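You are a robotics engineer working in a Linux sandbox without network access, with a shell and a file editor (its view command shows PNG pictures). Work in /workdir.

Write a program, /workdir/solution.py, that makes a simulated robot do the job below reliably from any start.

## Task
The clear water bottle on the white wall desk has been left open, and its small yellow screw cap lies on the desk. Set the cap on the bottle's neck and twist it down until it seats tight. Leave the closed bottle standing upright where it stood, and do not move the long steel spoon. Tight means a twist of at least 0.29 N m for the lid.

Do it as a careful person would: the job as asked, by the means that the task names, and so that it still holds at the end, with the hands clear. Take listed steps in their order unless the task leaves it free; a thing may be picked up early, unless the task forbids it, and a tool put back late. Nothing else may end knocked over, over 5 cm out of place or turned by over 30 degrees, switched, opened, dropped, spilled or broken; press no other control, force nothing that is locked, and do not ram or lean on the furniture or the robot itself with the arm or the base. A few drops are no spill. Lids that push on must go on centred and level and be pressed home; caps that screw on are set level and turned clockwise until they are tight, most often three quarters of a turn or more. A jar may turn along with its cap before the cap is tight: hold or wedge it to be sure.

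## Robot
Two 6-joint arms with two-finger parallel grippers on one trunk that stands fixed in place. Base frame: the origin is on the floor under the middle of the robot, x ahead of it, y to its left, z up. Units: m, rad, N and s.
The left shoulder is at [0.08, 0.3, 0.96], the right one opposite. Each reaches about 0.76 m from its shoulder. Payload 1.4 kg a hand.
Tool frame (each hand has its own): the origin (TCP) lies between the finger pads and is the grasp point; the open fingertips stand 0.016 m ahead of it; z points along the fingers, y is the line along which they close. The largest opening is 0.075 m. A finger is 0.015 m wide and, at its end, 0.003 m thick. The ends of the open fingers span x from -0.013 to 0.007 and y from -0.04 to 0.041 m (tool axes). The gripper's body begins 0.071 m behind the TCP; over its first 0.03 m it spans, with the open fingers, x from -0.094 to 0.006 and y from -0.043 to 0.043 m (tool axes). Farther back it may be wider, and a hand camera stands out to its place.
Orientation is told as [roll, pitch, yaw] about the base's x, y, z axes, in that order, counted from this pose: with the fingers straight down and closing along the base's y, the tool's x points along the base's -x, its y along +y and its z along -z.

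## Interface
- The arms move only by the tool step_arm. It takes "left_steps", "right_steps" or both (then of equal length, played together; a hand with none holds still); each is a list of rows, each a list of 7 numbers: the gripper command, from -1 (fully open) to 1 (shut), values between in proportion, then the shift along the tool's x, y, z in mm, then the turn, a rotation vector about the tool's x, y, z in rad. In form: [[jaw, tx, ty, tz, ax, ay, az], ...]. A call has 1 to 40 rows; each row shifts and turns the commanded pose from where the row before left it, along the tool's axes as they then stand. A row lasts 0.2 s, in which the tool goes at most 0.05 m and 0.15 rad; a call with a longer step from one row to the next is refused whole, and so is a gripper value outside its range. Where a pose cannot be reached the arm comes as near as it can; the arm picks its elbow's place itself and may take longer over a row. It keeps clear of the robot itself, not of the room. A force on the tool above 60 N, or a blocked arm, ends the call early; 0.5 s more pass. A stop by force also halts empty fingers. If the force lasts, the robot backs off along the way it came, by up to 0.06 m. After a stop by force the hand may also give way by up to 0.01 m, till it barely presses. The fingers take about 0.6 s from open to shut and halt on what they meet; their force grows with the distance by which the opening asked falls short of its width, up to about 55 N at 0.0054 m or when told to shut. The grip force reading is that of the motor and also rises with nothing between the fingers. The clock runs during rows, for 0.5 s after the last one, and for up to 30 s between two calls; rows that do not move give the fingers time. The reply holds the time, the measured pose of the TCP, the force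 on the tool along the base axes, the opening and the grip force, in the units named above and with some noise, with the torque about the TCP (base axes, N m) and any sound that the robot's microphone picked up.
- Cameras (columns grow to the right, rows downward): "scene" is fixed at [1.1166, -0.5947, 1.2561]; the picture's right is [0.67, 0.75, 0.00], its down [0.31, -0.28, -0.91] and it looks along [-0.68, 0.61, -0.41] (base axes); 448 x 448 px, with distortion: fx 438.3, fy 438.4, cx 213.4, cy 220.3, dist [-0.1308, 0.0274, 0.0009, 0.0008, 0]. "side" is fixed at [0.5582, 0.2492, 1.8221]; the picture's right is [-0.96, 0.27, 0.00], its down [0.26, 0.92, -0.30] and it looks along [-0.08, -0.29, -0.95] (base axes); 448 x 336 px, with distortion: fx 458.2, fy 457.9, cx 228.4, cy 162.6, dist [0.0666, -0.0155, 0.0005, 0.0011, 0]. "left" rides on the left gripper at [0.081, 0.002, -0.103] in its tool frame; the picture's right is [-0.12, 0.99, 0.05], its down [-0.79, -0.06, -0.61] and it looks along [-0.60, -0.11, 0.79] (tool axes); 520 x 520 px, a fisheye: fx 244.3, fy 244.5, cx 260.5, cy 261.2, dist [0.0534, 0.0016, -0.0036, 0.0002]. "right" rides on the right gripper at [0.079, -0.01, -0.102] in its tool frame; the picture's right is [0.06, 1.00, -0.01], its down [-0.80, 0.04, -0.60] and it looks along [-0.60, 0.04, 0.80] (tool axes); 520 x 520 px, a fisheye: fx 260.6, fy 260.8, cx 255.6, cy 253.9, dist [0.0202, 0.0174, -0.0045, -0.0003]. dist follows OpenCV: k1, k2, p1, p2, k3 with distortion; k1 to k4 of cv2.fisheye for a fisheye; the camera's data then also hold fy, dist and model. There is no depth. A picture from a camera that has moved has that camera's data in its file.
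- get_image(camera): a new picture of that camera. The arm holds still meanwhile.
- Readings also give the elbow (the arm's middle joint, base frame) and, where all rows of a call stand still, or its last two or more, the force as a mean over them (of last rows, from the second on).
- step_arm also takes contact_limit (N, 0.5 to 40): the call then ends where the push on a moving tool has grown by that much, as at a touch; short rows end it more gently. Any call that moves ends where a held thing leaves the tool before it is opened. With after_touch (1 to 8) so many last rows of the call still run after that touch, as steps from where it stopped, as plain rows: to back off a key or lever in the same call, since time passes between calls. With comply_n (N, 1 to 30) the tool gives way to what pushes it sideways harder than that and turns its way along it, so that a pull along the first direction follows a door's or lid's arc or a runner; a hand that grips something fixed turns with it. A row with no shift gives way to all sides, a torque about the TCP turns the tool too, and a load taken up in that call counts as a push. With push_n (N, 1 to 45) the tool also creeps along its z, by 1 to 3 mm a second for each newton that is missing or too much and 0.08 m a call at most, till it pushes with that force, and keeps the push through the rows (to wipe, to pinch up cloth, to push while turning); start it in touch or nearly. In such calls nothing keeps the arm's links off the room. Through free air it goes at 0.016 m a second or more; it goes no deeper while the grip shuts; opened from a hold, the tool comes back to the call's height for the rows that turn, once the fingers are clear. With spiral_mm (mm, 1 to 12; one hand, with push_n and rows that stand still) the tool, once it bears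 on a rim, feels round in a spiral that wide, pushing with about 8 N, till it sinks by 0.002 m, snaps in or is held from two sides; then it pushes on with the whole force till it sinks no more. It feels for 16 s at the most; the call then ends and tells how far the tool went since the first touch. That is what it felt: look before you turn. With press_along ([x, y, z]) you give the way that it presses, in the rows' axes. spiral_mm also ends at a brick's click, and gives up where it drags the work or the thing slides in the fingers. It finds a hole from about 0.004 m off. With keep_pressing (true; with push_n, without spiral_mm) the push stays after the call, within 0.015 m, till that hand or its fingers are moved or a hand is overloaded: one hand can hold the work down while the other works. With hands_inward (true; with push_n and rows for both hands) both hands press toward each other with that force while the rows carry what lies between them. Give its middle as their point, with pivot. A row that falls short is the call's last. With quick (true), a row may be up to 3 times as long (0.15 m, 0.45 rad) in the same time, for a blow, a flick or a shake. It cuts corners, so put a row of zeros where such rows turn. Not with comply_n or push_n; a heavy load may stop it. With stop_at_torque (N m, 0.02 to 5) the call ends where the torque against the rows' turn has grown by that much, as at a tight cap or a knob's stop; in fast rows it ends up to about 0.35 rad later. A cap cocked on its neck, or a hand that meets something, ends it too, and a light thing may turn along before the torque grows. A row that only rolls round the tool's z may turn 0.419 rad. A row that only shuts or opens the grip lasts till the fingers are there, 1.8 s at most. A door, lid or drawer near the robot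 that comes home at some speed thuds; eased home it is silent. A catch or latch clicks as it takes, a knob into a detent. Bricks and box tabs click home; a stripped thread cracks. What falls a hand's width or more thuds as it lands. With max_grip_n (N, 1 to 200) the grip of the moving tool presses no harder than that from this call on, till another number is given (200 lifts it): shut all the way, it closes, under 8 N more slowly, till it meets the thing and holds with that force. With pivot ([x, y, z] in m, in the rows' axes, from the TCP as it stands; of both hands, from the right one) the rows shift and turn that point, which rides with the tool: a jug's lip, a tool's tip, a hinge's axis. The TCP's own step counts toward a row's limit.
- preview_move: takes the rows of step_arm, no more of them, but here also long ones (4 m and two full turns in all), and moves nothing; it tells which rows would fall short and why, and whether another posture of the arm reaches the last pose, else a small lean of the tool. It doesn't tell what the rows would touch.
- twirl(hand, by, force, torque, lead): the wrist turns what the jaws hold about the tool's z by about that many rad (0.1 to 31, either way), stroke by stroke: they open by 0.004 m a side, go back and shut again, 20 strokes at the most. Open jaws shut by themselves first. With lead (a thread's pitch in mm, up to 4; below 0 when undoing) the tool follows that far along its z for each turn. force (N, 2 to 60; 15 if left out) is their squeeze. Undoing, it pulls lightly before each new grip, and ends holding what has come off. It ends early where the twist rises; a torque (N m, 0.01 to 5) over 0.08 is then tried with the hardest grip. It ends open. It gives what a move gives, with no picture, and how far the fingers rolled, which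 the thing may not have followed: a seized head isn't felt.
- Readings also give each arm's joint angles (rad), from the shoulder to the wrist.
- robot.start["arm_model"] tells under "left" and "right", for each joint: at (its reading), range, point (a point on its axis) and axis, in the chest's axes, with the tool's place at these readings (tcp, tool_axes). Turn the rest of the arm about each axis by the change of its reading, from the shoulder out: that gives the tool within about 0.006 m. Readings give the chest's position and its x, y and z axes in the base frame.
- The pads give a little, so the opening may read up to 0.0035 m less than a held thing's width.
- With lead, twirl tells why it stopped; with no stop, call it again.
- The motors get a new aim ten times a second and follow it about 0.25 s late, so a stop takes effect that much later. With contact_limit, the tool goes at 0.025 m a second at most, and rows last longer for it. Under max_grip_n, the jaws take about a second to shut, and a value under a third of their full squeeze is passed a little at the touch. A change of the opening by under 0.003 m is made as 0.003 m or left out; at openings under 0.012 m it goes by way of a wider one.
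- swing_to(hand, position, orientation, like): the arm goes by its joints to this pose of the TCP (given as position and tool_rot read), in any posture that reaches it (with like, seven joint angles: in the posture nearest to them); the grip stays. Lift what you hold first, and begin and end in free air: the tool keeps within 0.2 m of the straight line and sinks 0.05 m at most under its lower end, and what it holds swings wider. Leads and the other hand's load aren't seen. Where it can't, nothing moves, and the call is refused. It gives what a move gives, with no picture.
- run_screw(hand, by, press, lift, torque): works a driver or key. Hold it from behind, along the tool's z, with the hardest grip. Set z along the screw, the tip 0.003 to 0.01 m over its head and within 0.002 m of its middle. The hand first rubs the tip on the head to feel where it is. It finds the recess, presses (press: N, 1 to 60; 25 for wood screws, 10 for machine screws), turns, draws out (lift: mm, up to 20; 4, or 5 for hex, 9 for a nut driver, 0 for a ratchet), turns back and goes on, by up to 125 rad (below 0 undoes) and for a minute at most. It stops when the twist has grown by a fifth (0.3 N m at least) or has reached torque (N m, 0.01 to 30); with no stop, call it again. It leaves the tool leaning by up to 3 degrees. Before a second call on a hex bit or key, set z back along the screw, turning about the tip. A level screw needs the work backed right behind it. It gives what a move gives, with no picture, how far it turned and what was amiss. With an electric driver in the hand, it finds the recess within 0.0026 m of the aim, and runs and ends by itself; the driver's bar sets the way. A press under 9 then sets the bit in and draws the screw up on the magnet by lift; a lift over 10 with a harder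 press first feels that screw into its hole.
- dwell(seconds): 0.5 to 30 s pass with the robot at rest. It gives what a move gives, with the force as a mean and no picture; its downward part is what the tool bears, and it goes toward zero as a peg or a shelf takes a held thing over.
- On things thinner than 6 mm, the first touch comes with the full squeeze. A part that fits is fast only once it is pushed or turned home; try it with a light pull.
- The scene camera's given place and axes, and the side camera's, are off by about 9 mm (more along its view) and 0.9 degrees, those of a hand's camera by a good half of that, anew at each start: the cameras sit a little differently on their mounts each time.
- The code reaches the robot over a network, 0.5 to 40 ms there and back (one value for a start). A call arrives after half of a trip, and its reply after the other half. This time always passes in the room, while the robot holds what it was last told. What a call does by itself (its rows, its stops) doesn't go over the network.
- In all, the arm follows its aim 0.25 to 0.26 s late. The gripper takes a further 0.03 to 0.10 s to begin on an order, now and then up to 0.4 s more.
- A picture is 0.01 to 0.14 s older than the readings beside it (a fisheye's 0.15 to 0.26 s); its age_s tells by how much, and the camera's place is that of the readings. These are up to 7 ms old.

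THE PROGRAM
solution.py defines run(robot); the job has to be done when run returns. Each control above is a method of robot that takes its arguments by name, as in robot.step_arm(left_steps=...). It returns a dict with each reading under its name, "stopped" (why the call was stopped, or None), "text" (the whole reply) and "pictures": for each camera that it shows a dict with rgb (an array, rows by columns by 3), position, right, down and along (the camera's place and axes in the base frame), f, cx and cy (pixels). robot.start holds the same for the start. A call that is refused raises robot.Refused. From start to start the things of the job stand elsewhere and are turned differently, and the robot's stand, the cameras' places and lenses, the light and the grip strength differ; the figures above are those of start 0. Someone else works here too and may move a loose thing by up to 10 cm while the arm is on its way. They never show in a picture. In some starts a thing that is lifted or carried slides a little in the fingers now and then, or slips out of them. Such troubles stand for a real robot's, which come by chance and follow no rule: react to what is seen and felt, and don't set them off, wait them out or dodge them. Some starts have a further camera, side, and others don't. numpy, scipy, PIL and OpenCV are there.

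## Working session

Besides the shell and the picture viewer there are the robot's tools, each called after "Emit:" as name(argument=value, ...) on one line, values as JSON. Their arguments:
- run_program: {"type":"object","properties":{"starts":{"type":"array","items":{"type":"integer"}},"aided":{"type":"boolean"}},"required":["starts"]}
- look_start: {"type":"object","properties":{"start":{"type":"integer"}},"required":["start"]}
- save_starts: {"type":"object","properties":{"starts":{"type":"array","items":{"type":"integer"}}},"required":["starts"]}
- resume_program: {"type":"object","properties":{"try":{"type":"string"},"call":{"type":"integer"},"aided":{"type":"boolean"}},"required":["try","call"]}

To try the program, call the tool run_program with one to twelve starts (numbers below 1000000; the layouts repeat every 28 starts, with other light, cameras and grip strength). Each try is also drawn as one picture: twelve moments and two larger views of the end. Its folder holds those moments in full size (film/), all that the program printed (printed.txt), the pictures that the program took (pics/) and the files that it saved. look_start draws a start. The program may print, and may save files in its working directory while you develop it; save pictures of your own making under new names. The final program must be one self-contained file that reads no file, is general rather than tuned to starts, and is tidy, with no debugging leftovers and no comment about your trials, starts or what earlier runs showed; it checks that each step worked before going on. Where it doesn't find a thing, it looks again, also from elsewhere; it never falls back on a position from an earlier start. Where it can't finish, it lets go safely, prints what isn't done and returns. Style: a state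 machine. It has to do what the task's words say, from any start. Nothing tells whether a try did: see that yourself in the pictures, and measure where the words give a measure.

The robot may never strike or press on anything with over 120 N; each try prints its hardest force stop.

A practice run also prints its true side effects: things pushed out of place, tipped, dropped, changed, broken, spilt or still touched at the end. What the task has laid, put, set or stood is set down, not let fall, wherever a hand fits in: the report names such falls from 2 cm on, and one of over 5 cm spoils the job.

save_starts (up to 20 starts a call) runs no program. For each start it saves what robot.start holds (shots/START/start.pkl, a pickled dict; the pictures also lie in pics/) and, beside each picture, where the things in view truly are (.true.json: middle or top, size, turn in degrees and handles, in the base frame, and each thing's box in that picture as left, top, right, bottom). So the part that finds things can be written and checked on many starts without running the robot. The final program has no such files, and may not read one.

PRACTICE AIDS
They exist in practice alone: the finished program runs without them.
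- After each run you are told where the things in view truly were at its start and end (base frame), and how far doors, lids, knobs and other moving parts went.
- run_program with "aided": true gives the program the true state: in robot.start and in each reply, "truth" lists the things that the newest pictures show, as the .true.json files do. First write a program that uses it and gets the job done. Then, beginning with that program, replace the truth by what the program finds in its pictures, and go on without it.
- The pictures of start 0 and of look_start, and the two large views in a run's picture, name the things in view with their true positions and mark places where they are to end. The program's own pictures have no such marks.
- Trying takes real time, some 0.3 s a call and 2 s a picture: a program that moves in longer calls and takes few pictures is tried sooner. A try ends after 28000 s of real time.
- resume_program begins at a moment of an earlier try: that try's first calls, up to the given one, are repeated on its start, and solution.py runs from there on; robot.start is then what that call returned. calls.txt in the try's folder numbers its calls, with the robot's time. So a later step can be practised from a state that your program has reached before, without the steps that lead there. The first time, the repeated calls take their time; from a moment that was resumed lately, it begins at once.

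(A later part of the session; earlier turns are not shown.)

View /workdir/runs/023_start236196/film.png

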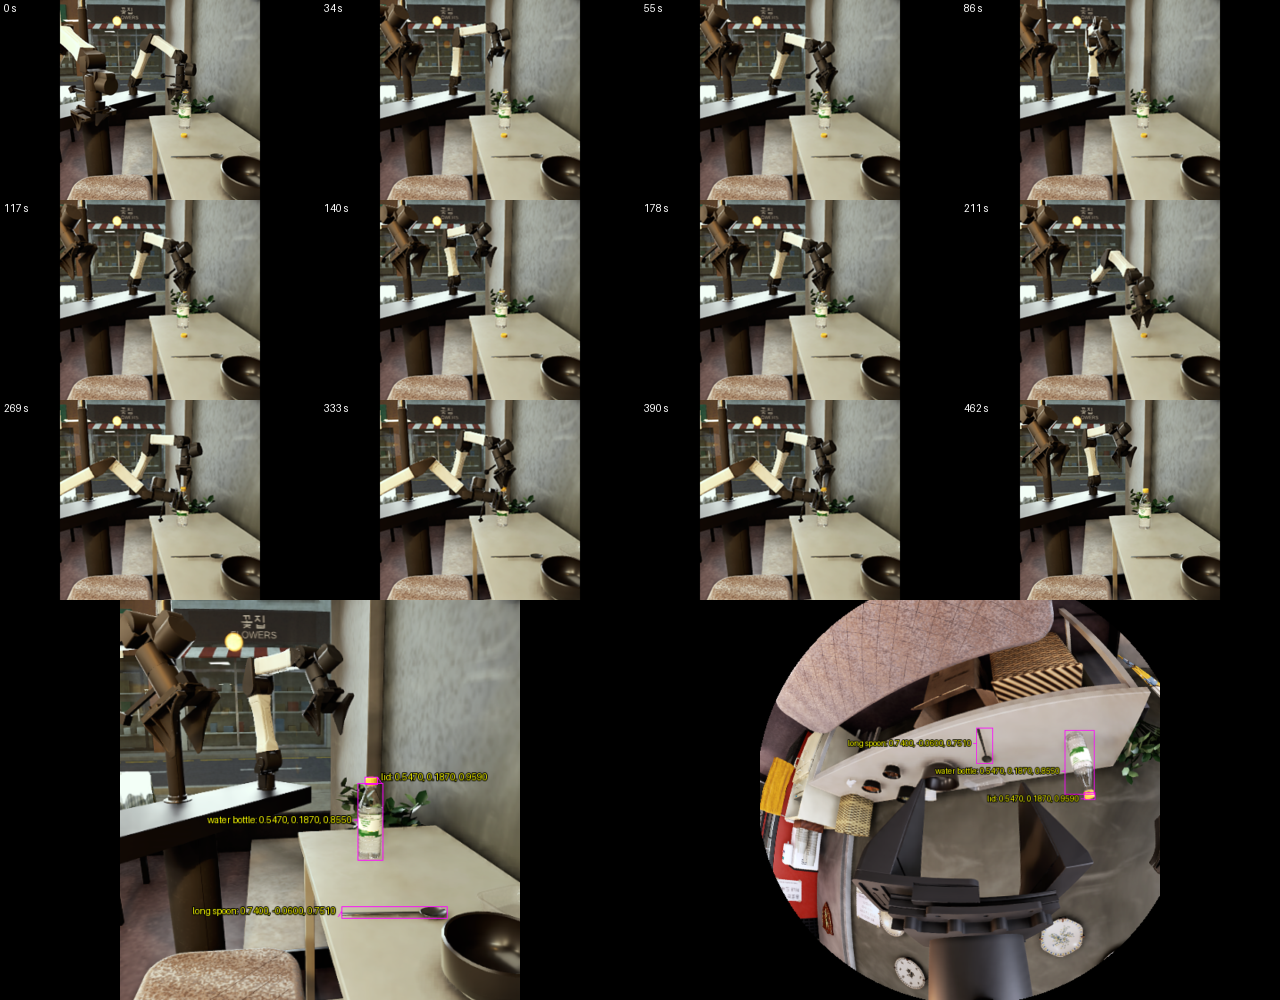

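```bash
cd /workdir; ls runs/023_start236196/pics | tail -4; ls runs/023_start236196/pics | wc -l; sed -n '20,30p' runs/023_start236196/calls.txt | cut -c1-200; tail -8 runs/023_start236196/calls.txt | cut -c1-200
```

```text
349_left.json
349_left.png
356_left.json
356_left.png
142
20 50.6 s get_image
21 52.0 s step_arm
22 54.6 s step_arm
23 54.6 s get_image
24 56.8 s step_arm
25 58.5 s step_arm
26 59.2 s swing_to
27 60.3 s step_arm
28 61.7 s step_arm
29 63.2 s step_arm
30 66.1 s step_arm
313 446.3 s step_arm
314 447.6 s step_arm
315 449.6 s step_arm
316 452.5 s step_arm
317 455.4 s step_arm
318 455.4 s get_image
319 460.1 s step_arm
320 461.9 s step_arm
```

Emit:
run_program(starts=[218339,349459,628533,642058,105950,159968,678744,824055,623094,914913,369678,323876], aided=false)

```text
start 218339: the program ran to its end; ended at 391 s after 285 calls; force stops 0; side effects: none; picture: runs/024_start218339/film.png
truly, at the start (base frame, m): water bottle middle [0.733, 0.126, 0.847], turned 29.0 degrees; long spoon middle [0.796, -0.081, 0.743], turned 33.0 degrees; lid middle [0.662, 0.067, 0.747], turned -47.0 degrees
truly, at the end (base frame, m): water bottle middle [0.733, 0.131, 0.847], turned 30.0 degrees; long spoon middle [0.796, -0.081, 0.743], turned 33.0 degrees; lid middle [0.733, 0.131, 0.951], turned -2.0 degrees
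truly, parts that move: cardboard box left flap turns from -90 (shut) to 60 (open) degrees: 58.8 at the start, 58.8 to 58.8 on the way, 58.8 at the end; hamper lid turns from 0 (shut) to 60 (open) degrees: -0 at the start, -0 to -0 on the way, -0 at the end
Done: the cap was turned by 273 degrees, until the twist read 0.82 N m, and the bottle stands where it stood.

start 349459: the program ran to its end; ended at 382 s after 290 calls; force stops 0; side effects: none; picture: runs/024_start349459/film.png
truly, at the start (base frame, m): water bottle middle [0.509, 0.021, 0.844], turned 135.0 degrees; long spoon middle [0.711, -0.161, 0.739], turned 28.0 degrees; lid middle [0.589, -0.003, 0.744], turned -52.0 degrees; earthenware pot middle [0.817, -0.3, 0.775], turned -64.0 degrees
truly, at the end (base frame, m): water bottle middle [0.505, 0.029, 0.844], turned 129.0 degrees; long spoon middle [0.711, -0.161, 0.739], turned 28.0 degrees; lid middle [0.505, 0.029, 0.947], turned 10.0 degrees
truly, parts that move: cardboard box left flap turns from -90 (shut) to 60 (open) degrees: 29.6 at the start, 29.6 to 29.6 on the way, 29.6 at the end; hamper lid turns from 0 (shut) to 60 (open) degrees: -0 at the start, -0 to -0 on the way, -0 at the end
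Done: the cap was turned by 284 degrees, until the twist read 0.67 N m, and the bottle stands where it stood.

start 628533: the program ran to its end; ended at 294 s after 238 calls; force stops 0; side effects: none; picture: runs/024_start628533/film.png
truly, at the start (base frame, m): water bottle middle [0.478, 0.3, 0.849], turned -83.0 degrees; long spoon middle [0.71, -0.03, 0.745], turned 40.0 degrees; lid middle [0.559, 0.1, 0.749], turned -40.0 degrees
truly, at the end (base frame, m): water bottle middle [0.48, 0.298, 0.849], turned -83.0 degrees; long spoon middle [0.71, -0.03, 0.745], turned 40.0 degrees; lid middle [0.48, 0.298, 0.953], turned 37.0 degrees
truly, parts that move: hamper lid turns from 0 (shut) to 60 (open) degrees: -0 at the start, -0 to -0 on the way, -0 at the end; cardboard box left flap turns from -90 (shut) to 60 (open) degrees: 59.6 at the start, 59.6 to 59.6 on the way, 59.6 at the end
Done: the cap was turned by 276 degrees, until the twist read 0.67 N m, and the bottle stands where it stood.

start 642058: the program ran to its end; ended at 347 s after 268 calls; force stops 0; side effects: none; picture: runs/024_start642058/film.png
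truly, at the start (base frame, m): water bottle middle [0.503, 0.151, 0.847], turned -139.0 degrees; long spoon middle [0.737, -0.094, 0.742], turned 33.0 degrees; lid middle [0.603, 0.053, 0.747], turned -47.0 degrees
truly, at the end (base frame, m): water bottle middle [0.501, 0.154, 0.847], turned -144.0 degrees; long spoon middle [0.737, -0.094, 0.742], turned 33.0 degrees; lid middle [0.501, 0.154, 0.95], turned 11.0 degrees
truly, parts that move: cardboard box left flap turns from -90 (shut) to 60 (open) degrees: 26 at the start, 26 to 26 on the way, 26 at the end; hamper lid turns from 0 (shut) to 60 (open) degrees: -0 at the start, -0 to -0 on the way, -0 at the end
Done: the cap was turned by 278 degrees, until the twist read 0.85 N m, and the bottle stands where it stood.

start 105950: the program ran to its end; ended at 363 s after 275 calls; force stops 0; side effects: none; picture: runs/024_start105950/film.png
truly, at the start (base frame, m): water bottle middle [0.611, 0.216, 0.85], turned -24.0 degrees; long spoon middle [0.719, 0.011, 0.746], turned 42.0 degrees; lid middle [0.563, 0.136, 0.75], turned -38.0 degrees
truly, at the end (base frame, m): water bottle middle [0.607, 0.22, 0.85], turned -23.0 degrees; long spoon middle [0.719, 0.011, 0.746], turned 42.0 degrees; lid middle [0.607, 0.22, 0.954], turned 35.0 degrees
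truly, parts that move: cardboard box left flap turns from -90 (shut) to 60 (open) degrees: 45.6 at the start, 45.6 to 45.6 on the way, 45.6 at the end; hamper lid turns from 0 (shut) to 60 (open) degrees: -0 at the start, -0 to -0 on the way, -0 at the end
Done: the cap was turned by 271 degrees, until the twist read 0.67 N m, and the bottle stands where it stood.

start 159968: the program ran to its end; ended at 360 s after 282 calls; force stops 0; side effects: none; picture: runs/024_start159968/film.png
truly, at the start (base frame, m): water bottle middle [0.478, 0.316, 0.841], turned -68.0 degrees; long spoon middle [0.792, 0.018, 0.737], turned 39.0 degrees
truly, at the end (base frame, m): water bottle middle [0.48, 0.318, 0.841], turned -74.0 degrees; long spoon middle [0.792, 0.018, 0.737], turned 39.0 degrees; lid middle [0.48, 0.318, 0.945], turned 31.0 degrees
truly, parts that move: cardboard box left flap turns from -90 (shut) to 60 (open) degrees: 50.7 at the start, 50.7 to 50.7 on the way, 50.7 at the end; hamper lid turns from 0 (shut) to 60 (open) degrees: -0 at the start, -0 to -0 on the way, -0 at the end
Done: the cap was turned by 277 degrees, until the twist read 0.63 N m, and the bottle stands where it stood.

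start 678744: the program ran to its end; ended at 256 s after 203 calls; force stops 0; side effects: none; picture: runs/024_start678744/film.png
truly, at the start (base frame, m): water bottle middle [0.488, -0.135, 0.848], turned -40.0 degrees; long spoon middle [0.487, -0.551, 0.743], turned -9.0 degrees; lid middle [0.483, -0.351, 0.748], turned -89.0 degrees; earthenware pot middle [0.51, -0.69, 0.779], turned -117.0 degrees; clear tub middle [0.715, -0.571, 0.759], turned -76.0 degrees
truly, at the end (base frame, m): water bottle middle [0.487, -0.135, 0.848], turned -40.0 degrees; long spoon middle [0.487, -0.551, 0.743], turned -9.0 degrees; lid middle [0.487, -0.135, 0.951], turned 53.0 degrees
truly, parts that move: cardboard box left flap turns from -90 (shut) to 60 (open) degrees: 10.1 at the start, 10.1 to 10.1 on the way, 10.1 at the end; hamper lid turns from 0 (shut) to 60 (open) degrees: -0 at the start, -0 to -0 on the way, -0 at the end
Done: the cap was turned by 273 degrees, until the twist read 0.71 N m, and the bottle stands where it stood.

start 824055: the program ran to its end; ended at 342 s after 262 calls; force stops 0; side effects: none; picture: runs/024_start824055/film.png
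truly, at the start (base frame, m): water bottle middle [0.492, 0.118, 0.84], turned -147.0 degrees; long spoon middle [0.683, -0.155, 0.735], turned 29.0 degrees; lid middle [0.558, 0.001, 0.74], turned -51.0 degrees
truly, at the end (base frame, m): water bottle middle [0.494, 0.123, 0.84], turned -148.0 degrees; long spoon middle [0.683, -0.155, 0.735], turned 29.0 degrees; lid middle [0.494, 0.123, 0.943], turned 27.0 degrees
truly, parts that move: cardboard box left flap turns from -90 (shut) to 60 (open) degrees: 40.5 at the start, 40.5 to 40.5 on the way, 40.5 at the end; hamper lid turns from 0 (shut) to 60 (open) degrees: -0 at the start, -0 to -0 on the way, -0 at the end
Done: the cap was turned by 274 degrees, until the twist read 0.67 N m, and the bottle stands where it stood.

start 623094: the program ran to its end; ended at 417 s after 313 calls; force stops 0; side effects: none; picture: runs/024_start623094/film.png
truly, at the start (base frame, m): water bottle middle [0.643, 0.192, 0.843], turned 120.0 degrees; long spoon middle [0.791, -0.087, 0.739], turned 32.0 degrees; lid middle [0.659, 0.063, 0.743], turned -48.0 degrees
truly, at the end (base frame, m): water bottle middle [0.645, 0.191, 0.843], turned 121.0 degrees; long spoon middle [0.791, -0.087, 0.739], turned 32.0 degrees; lid middle [0.645, 0.191, 0.947], turned -2.0 degrees
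truly, parts that move: cardboard box left flap turns from -90 (shut) to 60 (open) degrees: 42.1 at the start, 42.1 to 42.1 on the way, 42.1 at the end; hamper lid turns from 0 (shut) to 60 (open) degrees: -0 at the start, -0 to -0 on the way, -0 at the end
Done: the cap was turned by 269 degrees, until the twist read 0.72 N m, and the bottle stands where it stood.

start 914913: the program ran to its end; ended at 390 s after 291 calls; force stops 0; side effects: none; picture: runs/024_start914913/film.png
truly, at the start (base frame, m): water bottle middle [0.607, 0.134, 0.84], turned -72.0 degrees; long spoon middle [0.686, -0.064, 0.735], turned 36.0 degrees; lid middle [0.544, 0.076, 0.74], turned -44.0 degrees
truly, at the end (base frame, m): water bottle middle [0.604, 0.138, 0.84], turned -72.0 degrees; long spoon middle [0.686, -0.064, 0.735], turned 36.0 degrees; lid middle [0.604, 0.138, 0.943], turned 1.0 degrees
truly, parts that move: cardboard box left flap turns from -90 (shut) to 60 (open) degrees: 47.6 at the start, 47.6 to 47.6 on the way, 47.6 at the end; hamper lid turns from 0 (shut) to 60 (open) degrees: -0 at the start, -0 to -0 on the way, -0 at the end
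Done: the cap was turned by 275 degrees, until the twist read 0.70 N m, and the bottle stands where it stood.

start 369678: the program ran to its end; ended at 285 s after 225 calls; force stops 0; side effects: none; picture: runs/024_start369678/film.png
truly, at the start (base frame, m): water bottle middle [0.525, 0.261, 0.843], turned 29.0 degrees; long spoon middle [0.736, 0.015, 0.739], turned 42.0 degrees; lid middle [0.581, 0.14, 0.743], turned -38.0 degrees
truly, at the end (base frame, m): water bottle middle [0.527, 0.26, 0.843], turned 28.0 degrees; long spoon middle [0.736, 0.015, 0.739], turned 42.0 degrees; lid middle [0.527, 0.26, 0.947], turned -17.0 degrees
truly, parts that move: cardboard box left flap turns from -90 (shut) to 60 (open) degrees: 26.8 at the start, 26.8 to 26.8 on the way, 26.8 at the end; hamper lid turns from 0 (shut) to 60 (open) degrees: -0 at the start, -0 to -0 on the way, -0 at the end
Done: the cap was turned by 277 degrees, until the twist read 0.71 N m, and the bottle stands where it stood.

start 323876: the program ran to its end; ended at 289 s after 230 calls; force stops 0; side effects: none; picture: runs/024_start323876/film.png
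truly, at the start (base frame, m): water bottle middle [0.511, 0.193, 0.843], turned 108.0 degrees; long spoon middle [0.779, -0.141, 0.739], turned 29.0 degrees; lid middle [0.656, 0.016, 0.743], turned -51.0 degrees
truly, at the end (base frame, m): water bottle middle [0.504, 0.187, 0.843], turned 97.0 degrees; long spoon middle [0.779, -0.141, 0.739], turned 29.0 degrees; lid middle [0.504, 0.187, 0.947], turned 13.0 degrees
truly, parts that move: cardboard box left flap turns from -90 (shut) to 60 (open) degrees: 34.9 at the start, 34.9 to 34.9 on the way, 34.9 at the end; hamper lid turns from 0 (shut) to 60 (open) degrees: -0 at the start, -0 to -0 on the way, -0 at the end
Done: the cap was turned by 283 degrees, until the twist read 0.77 N m, and the bottle stands where it stood.
```

Emit:
run_program(starts=[782773,41349,191058,189932,383336,154706,782181,829780,373565,29834,699325,106594], aided=false)

```text
start 782773: the program ran to its end; ended at 361 s after 273 calls; force stops 0; side effects: none; picture: runs/025_start782773/film.png
truly, at the start (base frame, m): water bottle middle [0.505, 0.233, 0.851], turned 64.0 degrees; long spoon middle [0.733, 0.01, 0.747], turned 40.0 degrees; lid middle [0.581, 0.14, 0.751], turned -40.0 degrees
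truly, at the end (base frame, m): water bottle middle [0.509, 0.236, 0.851], turned 63.0 degrees; long spoon middle [0.733, 0.01, 0.747], turned 40.0 degrees; lid middle [0.509, 0.236, 0.955], turned 32.0 degrees
truly, parts that move: cardboard box left flap turns from -90 (shut) to 60 (open) degrees: 25.3 at the start, 25.3 to 25.3 on the way, 25.3 at the end; hamper lid turns from 0 (shut) to 60 (open) degrees: -0 at the start, -0 to -0 on the way, -0 at the end
Done: the cap was turned by 264 degrees, until the twist read 0.63 N m, and the bottle stands where it stood.

start 41349: the program ran to its end; ended at 289 s after 216 calls; force stops 0; side effects: none; picture: runs/025_start41349/film.png
truly, at the start (base frame, m): water bottle middle [0.404, 0.036, 0.847], turned -26.0 degrees; long spoon middle [0.69, -0.154, 0.742], turned 30.0 degrees; lid middle [0.562, 0.0, 0.747], turned -50.0 degrees
truly, at the end (base frame, m): water bottle middle [0.403, 0.036, 0.847], turned -27.0 degrees; long spoon middle [0.69, -0.154, 0.742], turned 30.0 degrees; lid middle [0.403, 0.036, 0.95], turned 61.0 degrees
truly, parts that move: hamper lid turns from 0 (shut) to 60 (open) degrees: -0 at the start, -0 to -0 on the way, -0 at the end; cardboard box left flap turns from -90 (shut) to 60 (open) degrees: 17.8 at the start, 17.8 to 17.8 on the way, 17.8 at the end
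Done: the cap was turned by 269 degrees, until the twist read 0.76 N m, and the bottle stands where it stood.

start 191058: the program ran to its end; ended at 359 s after 277 calls; force stops 0; side effects: none; picture: runs/025_start191058/film.png
truly, at the start (base frame, m): water bottle middle [0.612, 0.228, 0.855], turned 11.0 degrees; long spoon middle [0.758, -0.08, 0.75], turned 33.0 degrees; lid middle [0.623, 0.067, 0.755], turned -47.0 degrees
truly, at the end (base frame, m): water bottle middle [0.611, 0.228, 0.855], turned 6.0 degrees; long spoon middle [0.758, -0.08, 0.75], turned 33.0 degrees; lid middle [0.611, 0.228, 0.958], turned 6.0 degrees
truly, parts that move: cardboard box left flap turns from -90 (shut) to 60 (open) degrees: 13.1 at the start, 13.1 to 13.1 on the way, 13.1 at the end; hamper lid turns from 0 (shut) to 60 (open) degrees: -0 at the start, -0 to -0 on the way, -0 at the end
Done: the cap was turned by 276 degrees, until the twist read 0.73 N m, and the bottle stands where it stood.

start 189932: the program ran to its end; ended at 578 s after 202 calls; force stops 0; side effects: desk water tipped; spilled 213 ml or g; desk water was pushed out of place; something was spilt; picture: runs/025_start189932/film.png
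truly, at the start (base frame, m): water bottle middle [0.584, 0.259, 0.846], turned -156.0 degrees; long spoon middle [0.769, 0.021, 0.742], turned 40.0 degrees; lid middle [0.616, 0.149, 0.746], turned -40.0 degrees
truly, at the end (base frame, m): water bottle middle [0.409, 0.253, 0.772], turned -84.0 degrees; long spoon middle [0.769, 0.021, 0.742], turned 40.0 degrees; lid middle [0.616, 0.149, 0.746], turned -40.0 degrees
Trouble: the left arm was stopped: stopped in row 7 (left hand): the held thing left the tool; the commanded pose is now the measured one
Trouble: the left arm was stopped: stopped in row 7 (left hand): the held thing left the tool; the commanded pose is now the measured one
Trouble: the bottle is not to be seen
Trouble: the bottle is not to be seen
Trouble: the bottle is not to be seen
Trouble: the bottle is not to be seen
Trouble: the bottle is not to be seen
Trouble: the bottle is not to be seen
Trouble: the bottle is not to be seen
Not done: the cap is not on the bottle; the cap is not tight; the bottle is not back where it stood; the bottle was not seen standing at the end

start 383336: the program ran to its end; ended at 351 s after 269 calls; force stops 0; side effects: none; picture: runs/025_start383336/film.png
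truly, at the start (base frame, m): water bottle middle [0.546, 0.188, 0.855], turned 7.0 degrees; long spoon middle [0.74, -0.06, 0.751], turned 34.0 degrees; lid middle [0.601, 0.084, 0.755], turned -46.0 degrees
truly, at the end (base frame, m): water bottle middle [0.548, 0.189, 0.855], turned 5.0 degrees; long spoon middle [0.74, -0.06, 0.751], turned 34.0 degrees; lid middle [0.548, 0.189, 0.959], turned -13.0 degrees
truly, parts that move: cardboard box left flap turns from -90 (shut) to 60 (open) degrees: 50.9 at the start, 50.9 to 50.9 on the way, 50.9 at the end; hamper lid turns from 0 (shut) to 60 (open) degrees: -0 at the start, -0 to -0 on the way, -0 at the end
Done: the cap was turned by 276 degrees, until the twist read 0.81 N m, and the bottle stands where it stood.

start 154706: the program ran to its end; ended at 413 s after 288 calls; force stops 0; side effects: none; picture: runs/025_start154706/film.png
truly, at the start (base frame, m): water bottle middle [0.519, 0.048, 0.842], turned -4.0 degrees; long spoon middle [0.747, -0.066, 0.738], turned 34.0 degrees; lid middle [0.609, 0.079, 0.742], turned -46.0 degrees
truly, at the end (base frame, m): water bottle middle [0.526, 0.051, 0.842], turned -6.0 degrees; long spoon middle [0.747, -0.066, 0.738], turned 34.0 degrees; lid middle [0.526, 0.051, 0.946], turned -10.0 degrees
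truly, parts that move: cardboard box left flap turns from -90 (shut) to 60 (open) degrees: 20.9 at the start, 20.9 to 20.9 on the way, 20.9 at the end; hamper lid turns from 0 (shut) to 60 (open) degrees: -0 at the start, -0 to -0 on the way, -0 at the end
Trouble: the left arm was stopped: stopped in row 5 (left hand): the held thing left the tool; the commanded pose is now the measured one
Done: the cap was turned by 270 degrees, until the twist read 0.76 N m, and the bottle stands where it stood.

start 782181: the program ran to its end; ended at 389 s after 272 calls; force stops 0; side effects: none; picture: runs/025_start782181/film.png
truly, at the start (base frame, m): water bottle middle [0.715, 0.107, 0.839], turned 70.0 degrees; long spoon middle [0.762, -0.136, 0.734], turned 28.0 degrees; lid middle [0.64, 0.021, 0.739], turned -52.0 degrees
truly, at the end (base frame, m): water bottle middle [0.721, 0.107, 0.839], turned 69.0 degrees; long spoon middle [0.762, -0.136, 0.734], turned 28.0 degrees; lid middle [0.721, 0.107, 0.942], turned -6.0 degrees
truly, parts that move: cardboard box left flap turns from -90 (shut) to 60 (open) degrees: 11.4 at the start, 11.4 to 11.4 on the way, 11.4 at the end; hamper lid turns from 0 (shut) to 60 (open) degrees: -0 at the start, -0 to -0 on the way, -0 at the end
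Done: the cap was turned by 272 degrees, until the twist read 0.70 N m, and the bottle stands where it stood.

start 829780: the program ran to its end; ended at 275 s after 214 calls; force stops 0; side effects: none; picture: runs/025_start829780/film.png
truly, at the start (base frame, m): water bottle middle [0.511, 0.193, 0.843], turned 108.0 degrees; long spoon middle [0.779, -0.141, 0.739], turned 29.0 degrees; lid middle [0.656, 0.016, 0.743], turned -51.0 degrees
truly, at the end (base frame, m): water bottle middle [0.513, 0.192, 0.843], turned 108.0 degrees; long spoon middle [0.779, -0.141, 0.739], turned 29.0 degrees; lid middle [0.513, 0.192, 0.947], turned 24.0 degrees
truly, parts that move: cardboard box left flap turns from -90 (shut) to 60 (open) degrees: 34.9 at the start, 34.9 to 34.9 on the way, 34.9 at the end; hamper lid turns from 0 (shut) to 60 (open) degrees: -0 at the start, -0 to -0 on the way, -0 at the end
Done: the cap was turned by 273 degrees, until the twist read 0.69 N m, and the bottle stands where it stood.

start 373565: the program ran to its end; ended at 276 s after 219 calls; force stops 0; side effects: none; picture: runs/025_start373565/film.png
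truly, at the start (base frame, m): water bottle middle [0.478, 0.3, 0.849], turned -83.0 degrees; long spoon middle [0.71, -0.03, 0.745], turned 40.0 degrees; lid middle [0.559, 0.1, 0.749], turned -40.0 degrees
truly, at the end (base frame, m): water bottle middle [0.481, 0.297, 0.849], turned -84.0 degrees; long spoon middle [0.71, -0.03, 0.745], turned 40.0 degrees; lid middle [0.481, 0.297, 0.953], turned 36.0 degrees
truly, parts that move: hamper lid turns from 0 (shut) to 60 (open) degrees: -0 at the start, -0 to -0 on the way, -0 at the end; cardboard box left flap turns from -90 (shut) to 60 (open) degrees: 59.6 at the start, 59.6 to 59.6 on the way, 59.6 at the end
Done: the cap was turned by 282 degrees, until the twist read 0.76 N m, and the bottle stands where it stood.

start 29834: the program ran to its end; ended at 475 s after 314 calls; force stops 0; side effects: none; picture: runs/025_start29834/film.png
truly, at the start (base frame, m): water bottle middle [0.612, 0.228, 0.855], turned 11.0 degrees; long spoon middle [0.758, -0.08, 0.75], turned 33.0 degrees; lid middle [0.623, 0.067, 0.755], turned -47.0 degrees
truly, at the end (base frame, m): water bottle middle [0.611, 0.228, 0.855], turned 48.0 degrees; long spoon middle [0.758, -0.08, 0.75], turned 33.0 degrees; lid middle [0.611, 0.228, 0.958], turned 49.0 degrees
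truly, parts that move: cardboard box left flap turns from -90 (shut) to 60 (open) degrees: 13.1 at the start, 13.1 to 13.1 on the way, 13.1 at the end; hamper lid turns from 0 (shut) to 60 (open) degrees: -0 at the start, -0 to -0 on the way, -0 at the end
Trouble: the left arm was stopped: stopped in row 7 (left hand): the held thing left the tool; the commanded pose is now the measured one
Trouble: the left arm was stopped: stopped in row 6 (left hand): the held thing left the tool; the commanded pose is now the measured one
Done: the cap was turned by 273 degrees, until the twist read 0.73 N m, and the bottle stands where it stood.

start 699325: the program ran to its end; ended at 387 s after 305 calls; force stops 0; side effects: none; picture: runs/025_start699325/film.png
truly, at the start (base frame, m): water bottle middle [0.571, 0.208, 0.854], turned 101.0 degrees; long spoon middle [0.795, -0.043, 0.75], turned 35.0 degrees; lid middle [0.656, 0.101, 0.754], turned -45.0 degrees
truly, at the end (base frame, m): water bottle middle [0.569, 0.205, 0.854], turned 94.0 degrees; long spoon middle [0.795, -0.043, 0.75], turned 35.0 degrees; lid middle [0.569, 0.205, 0.958], turned -20.0 degrees
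truly, parts that move: cardboard box left flap turns from -90 (shut) to 60 (open) degrees: 36.8 at the start, 36.8 to 36.8 on the way, 36.8 at the end; hamper lid turns from 0 (shut) to 60 (open) degrees: -0 at the start, -0 to -0 on the way, -0 at the end
Done: the cap was turned by 281 degrees, until the twist read 0.72 N m, and the bottle stands where it stood.

start 106594: the program ran to its end; ended at 354 s after 261 calls; force stops 0; side effects: none; picture: runs/025_start106594/film.png
truly, at the start (base frame, m): water bottle middle [0.611, 0.216, 0.85], turned -24.0 degrees; long spoon middle [0.719, 0.011, 0.746], turned 42.0 degrees; lid middle [0.563, 0.136, 0.75], turned -38.0 degrees
truly, at the end (base frame, m): water bottle middle [0.606, 0.219, 0.85], turned -24.0 degrees; long spoon middle [0.719, 0.011, 0.746], turned 42.0 degrees; lid middle [0.606, 0.219, 0.954], turned 45.0 degrees
truly, parts that move: cardboard box left flap turns from -90 (shut) to 60 (open) degrees: 45.6 at the start, 45.6 to 45.6 on the way, 45.6 at the end; hamper lid turns from 0 (shut) to 60 (open) degrees: -0 at the start, -0 to -0 on the way, -0 at the end
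Done: the cap was turned by 273 degrees, until the twist read 0.72 N m, and the bottle stands where it stood.
```

```bash
cd /workdir && ls runs | tail -15 && ls runs/025_start189932 runs/025_start189932/film runs/025_start189932/pics | head -100 && cat runs/025_start189932/printed.txt | head -50 && wc -l solution.py
```

```text
024_start678744
024_start824055
024_start914913
025_start106594
025_start154706
025_start189932
025_start191058
025_start29834
025_start373565
025_start383336
025_start41349
025_start699325
025_start782181
025_start782773
025_start829780
runs/025_start189932:
calls.txt
film
film.png
pics
printed.txt
solution.py

runs/025_start189932/film:
00_0s.png
01_34s.png
02_60s.png
03_77s.png
04_115s.png
05_147s.png
06_190s.png
07_252s.png
08_314s.png
09_381s.png
10_473s.png
11_578s.png

runs/025_start189932/pics:
000_left.json
000_left.png
000_right.json
000_right.png
000_scene.json
000_scene.png
000_side.json
000_side.png
005_left.json
005_left.png
008_right.json
008_right.png
011_left.json
011_left.png
014_left.json
014_left.png
017_left.json
017_left.png
019_left.json
019_left.png
022_left.json
022_left.png
024_left.json
024_left.png
026_left.json
026_left.png
030_left.json
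030_left.png
034_left.json
034_left.png
047_left.json
047_left.png
049_right.json
049_right.png
052_left.json
052_left.png
055_left.json
055_left.png
058_left.json
058_left.png
060_left.json
060_left.png
062_left.json
062_left.png
065_left.json
065_left.png
067_left.json
067_left.png
071_left.json
071_left.png
075_left.json
075_left.png
087_left.json
087_left.png
090_right.json
090_right.png
093_left.json
093_left.png
096_left.json
096_left.png
100_right.json
100_right.png
103_right.json
103_right.png
112_left.json
112_left.png
114_right.json
114_right.png
117_left.json
117_left.png
119_left.json
119_left.png
123_right.json
123_right.png
126_right.json
126_right.png
135_left.json
Trouble: the left arm was stopped: stopped in row 7 (left hand): the held thing left the tool; the commanded pose is now the measured one
Trouble: the left arm was stopped: stopped in row 7 (left hand): the held thing left the tool; the commanded pose is now the measured one
Trouble: the bottle is not to be seen
Trouble: the bottle is not to be seen
Trouble: the bottle is not to be seen
Trouble: the bottle is not to be seen
Trouble: the bottle is not to be seen
Trouble: the bottle is not to be seen
Trouble: the bottle is not to be seen
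Not done: the cap is not on the bottle; the cap is not tight; the bottle is not back where it stood; the bottle was not seen standing at the end
1428 solution.py
```

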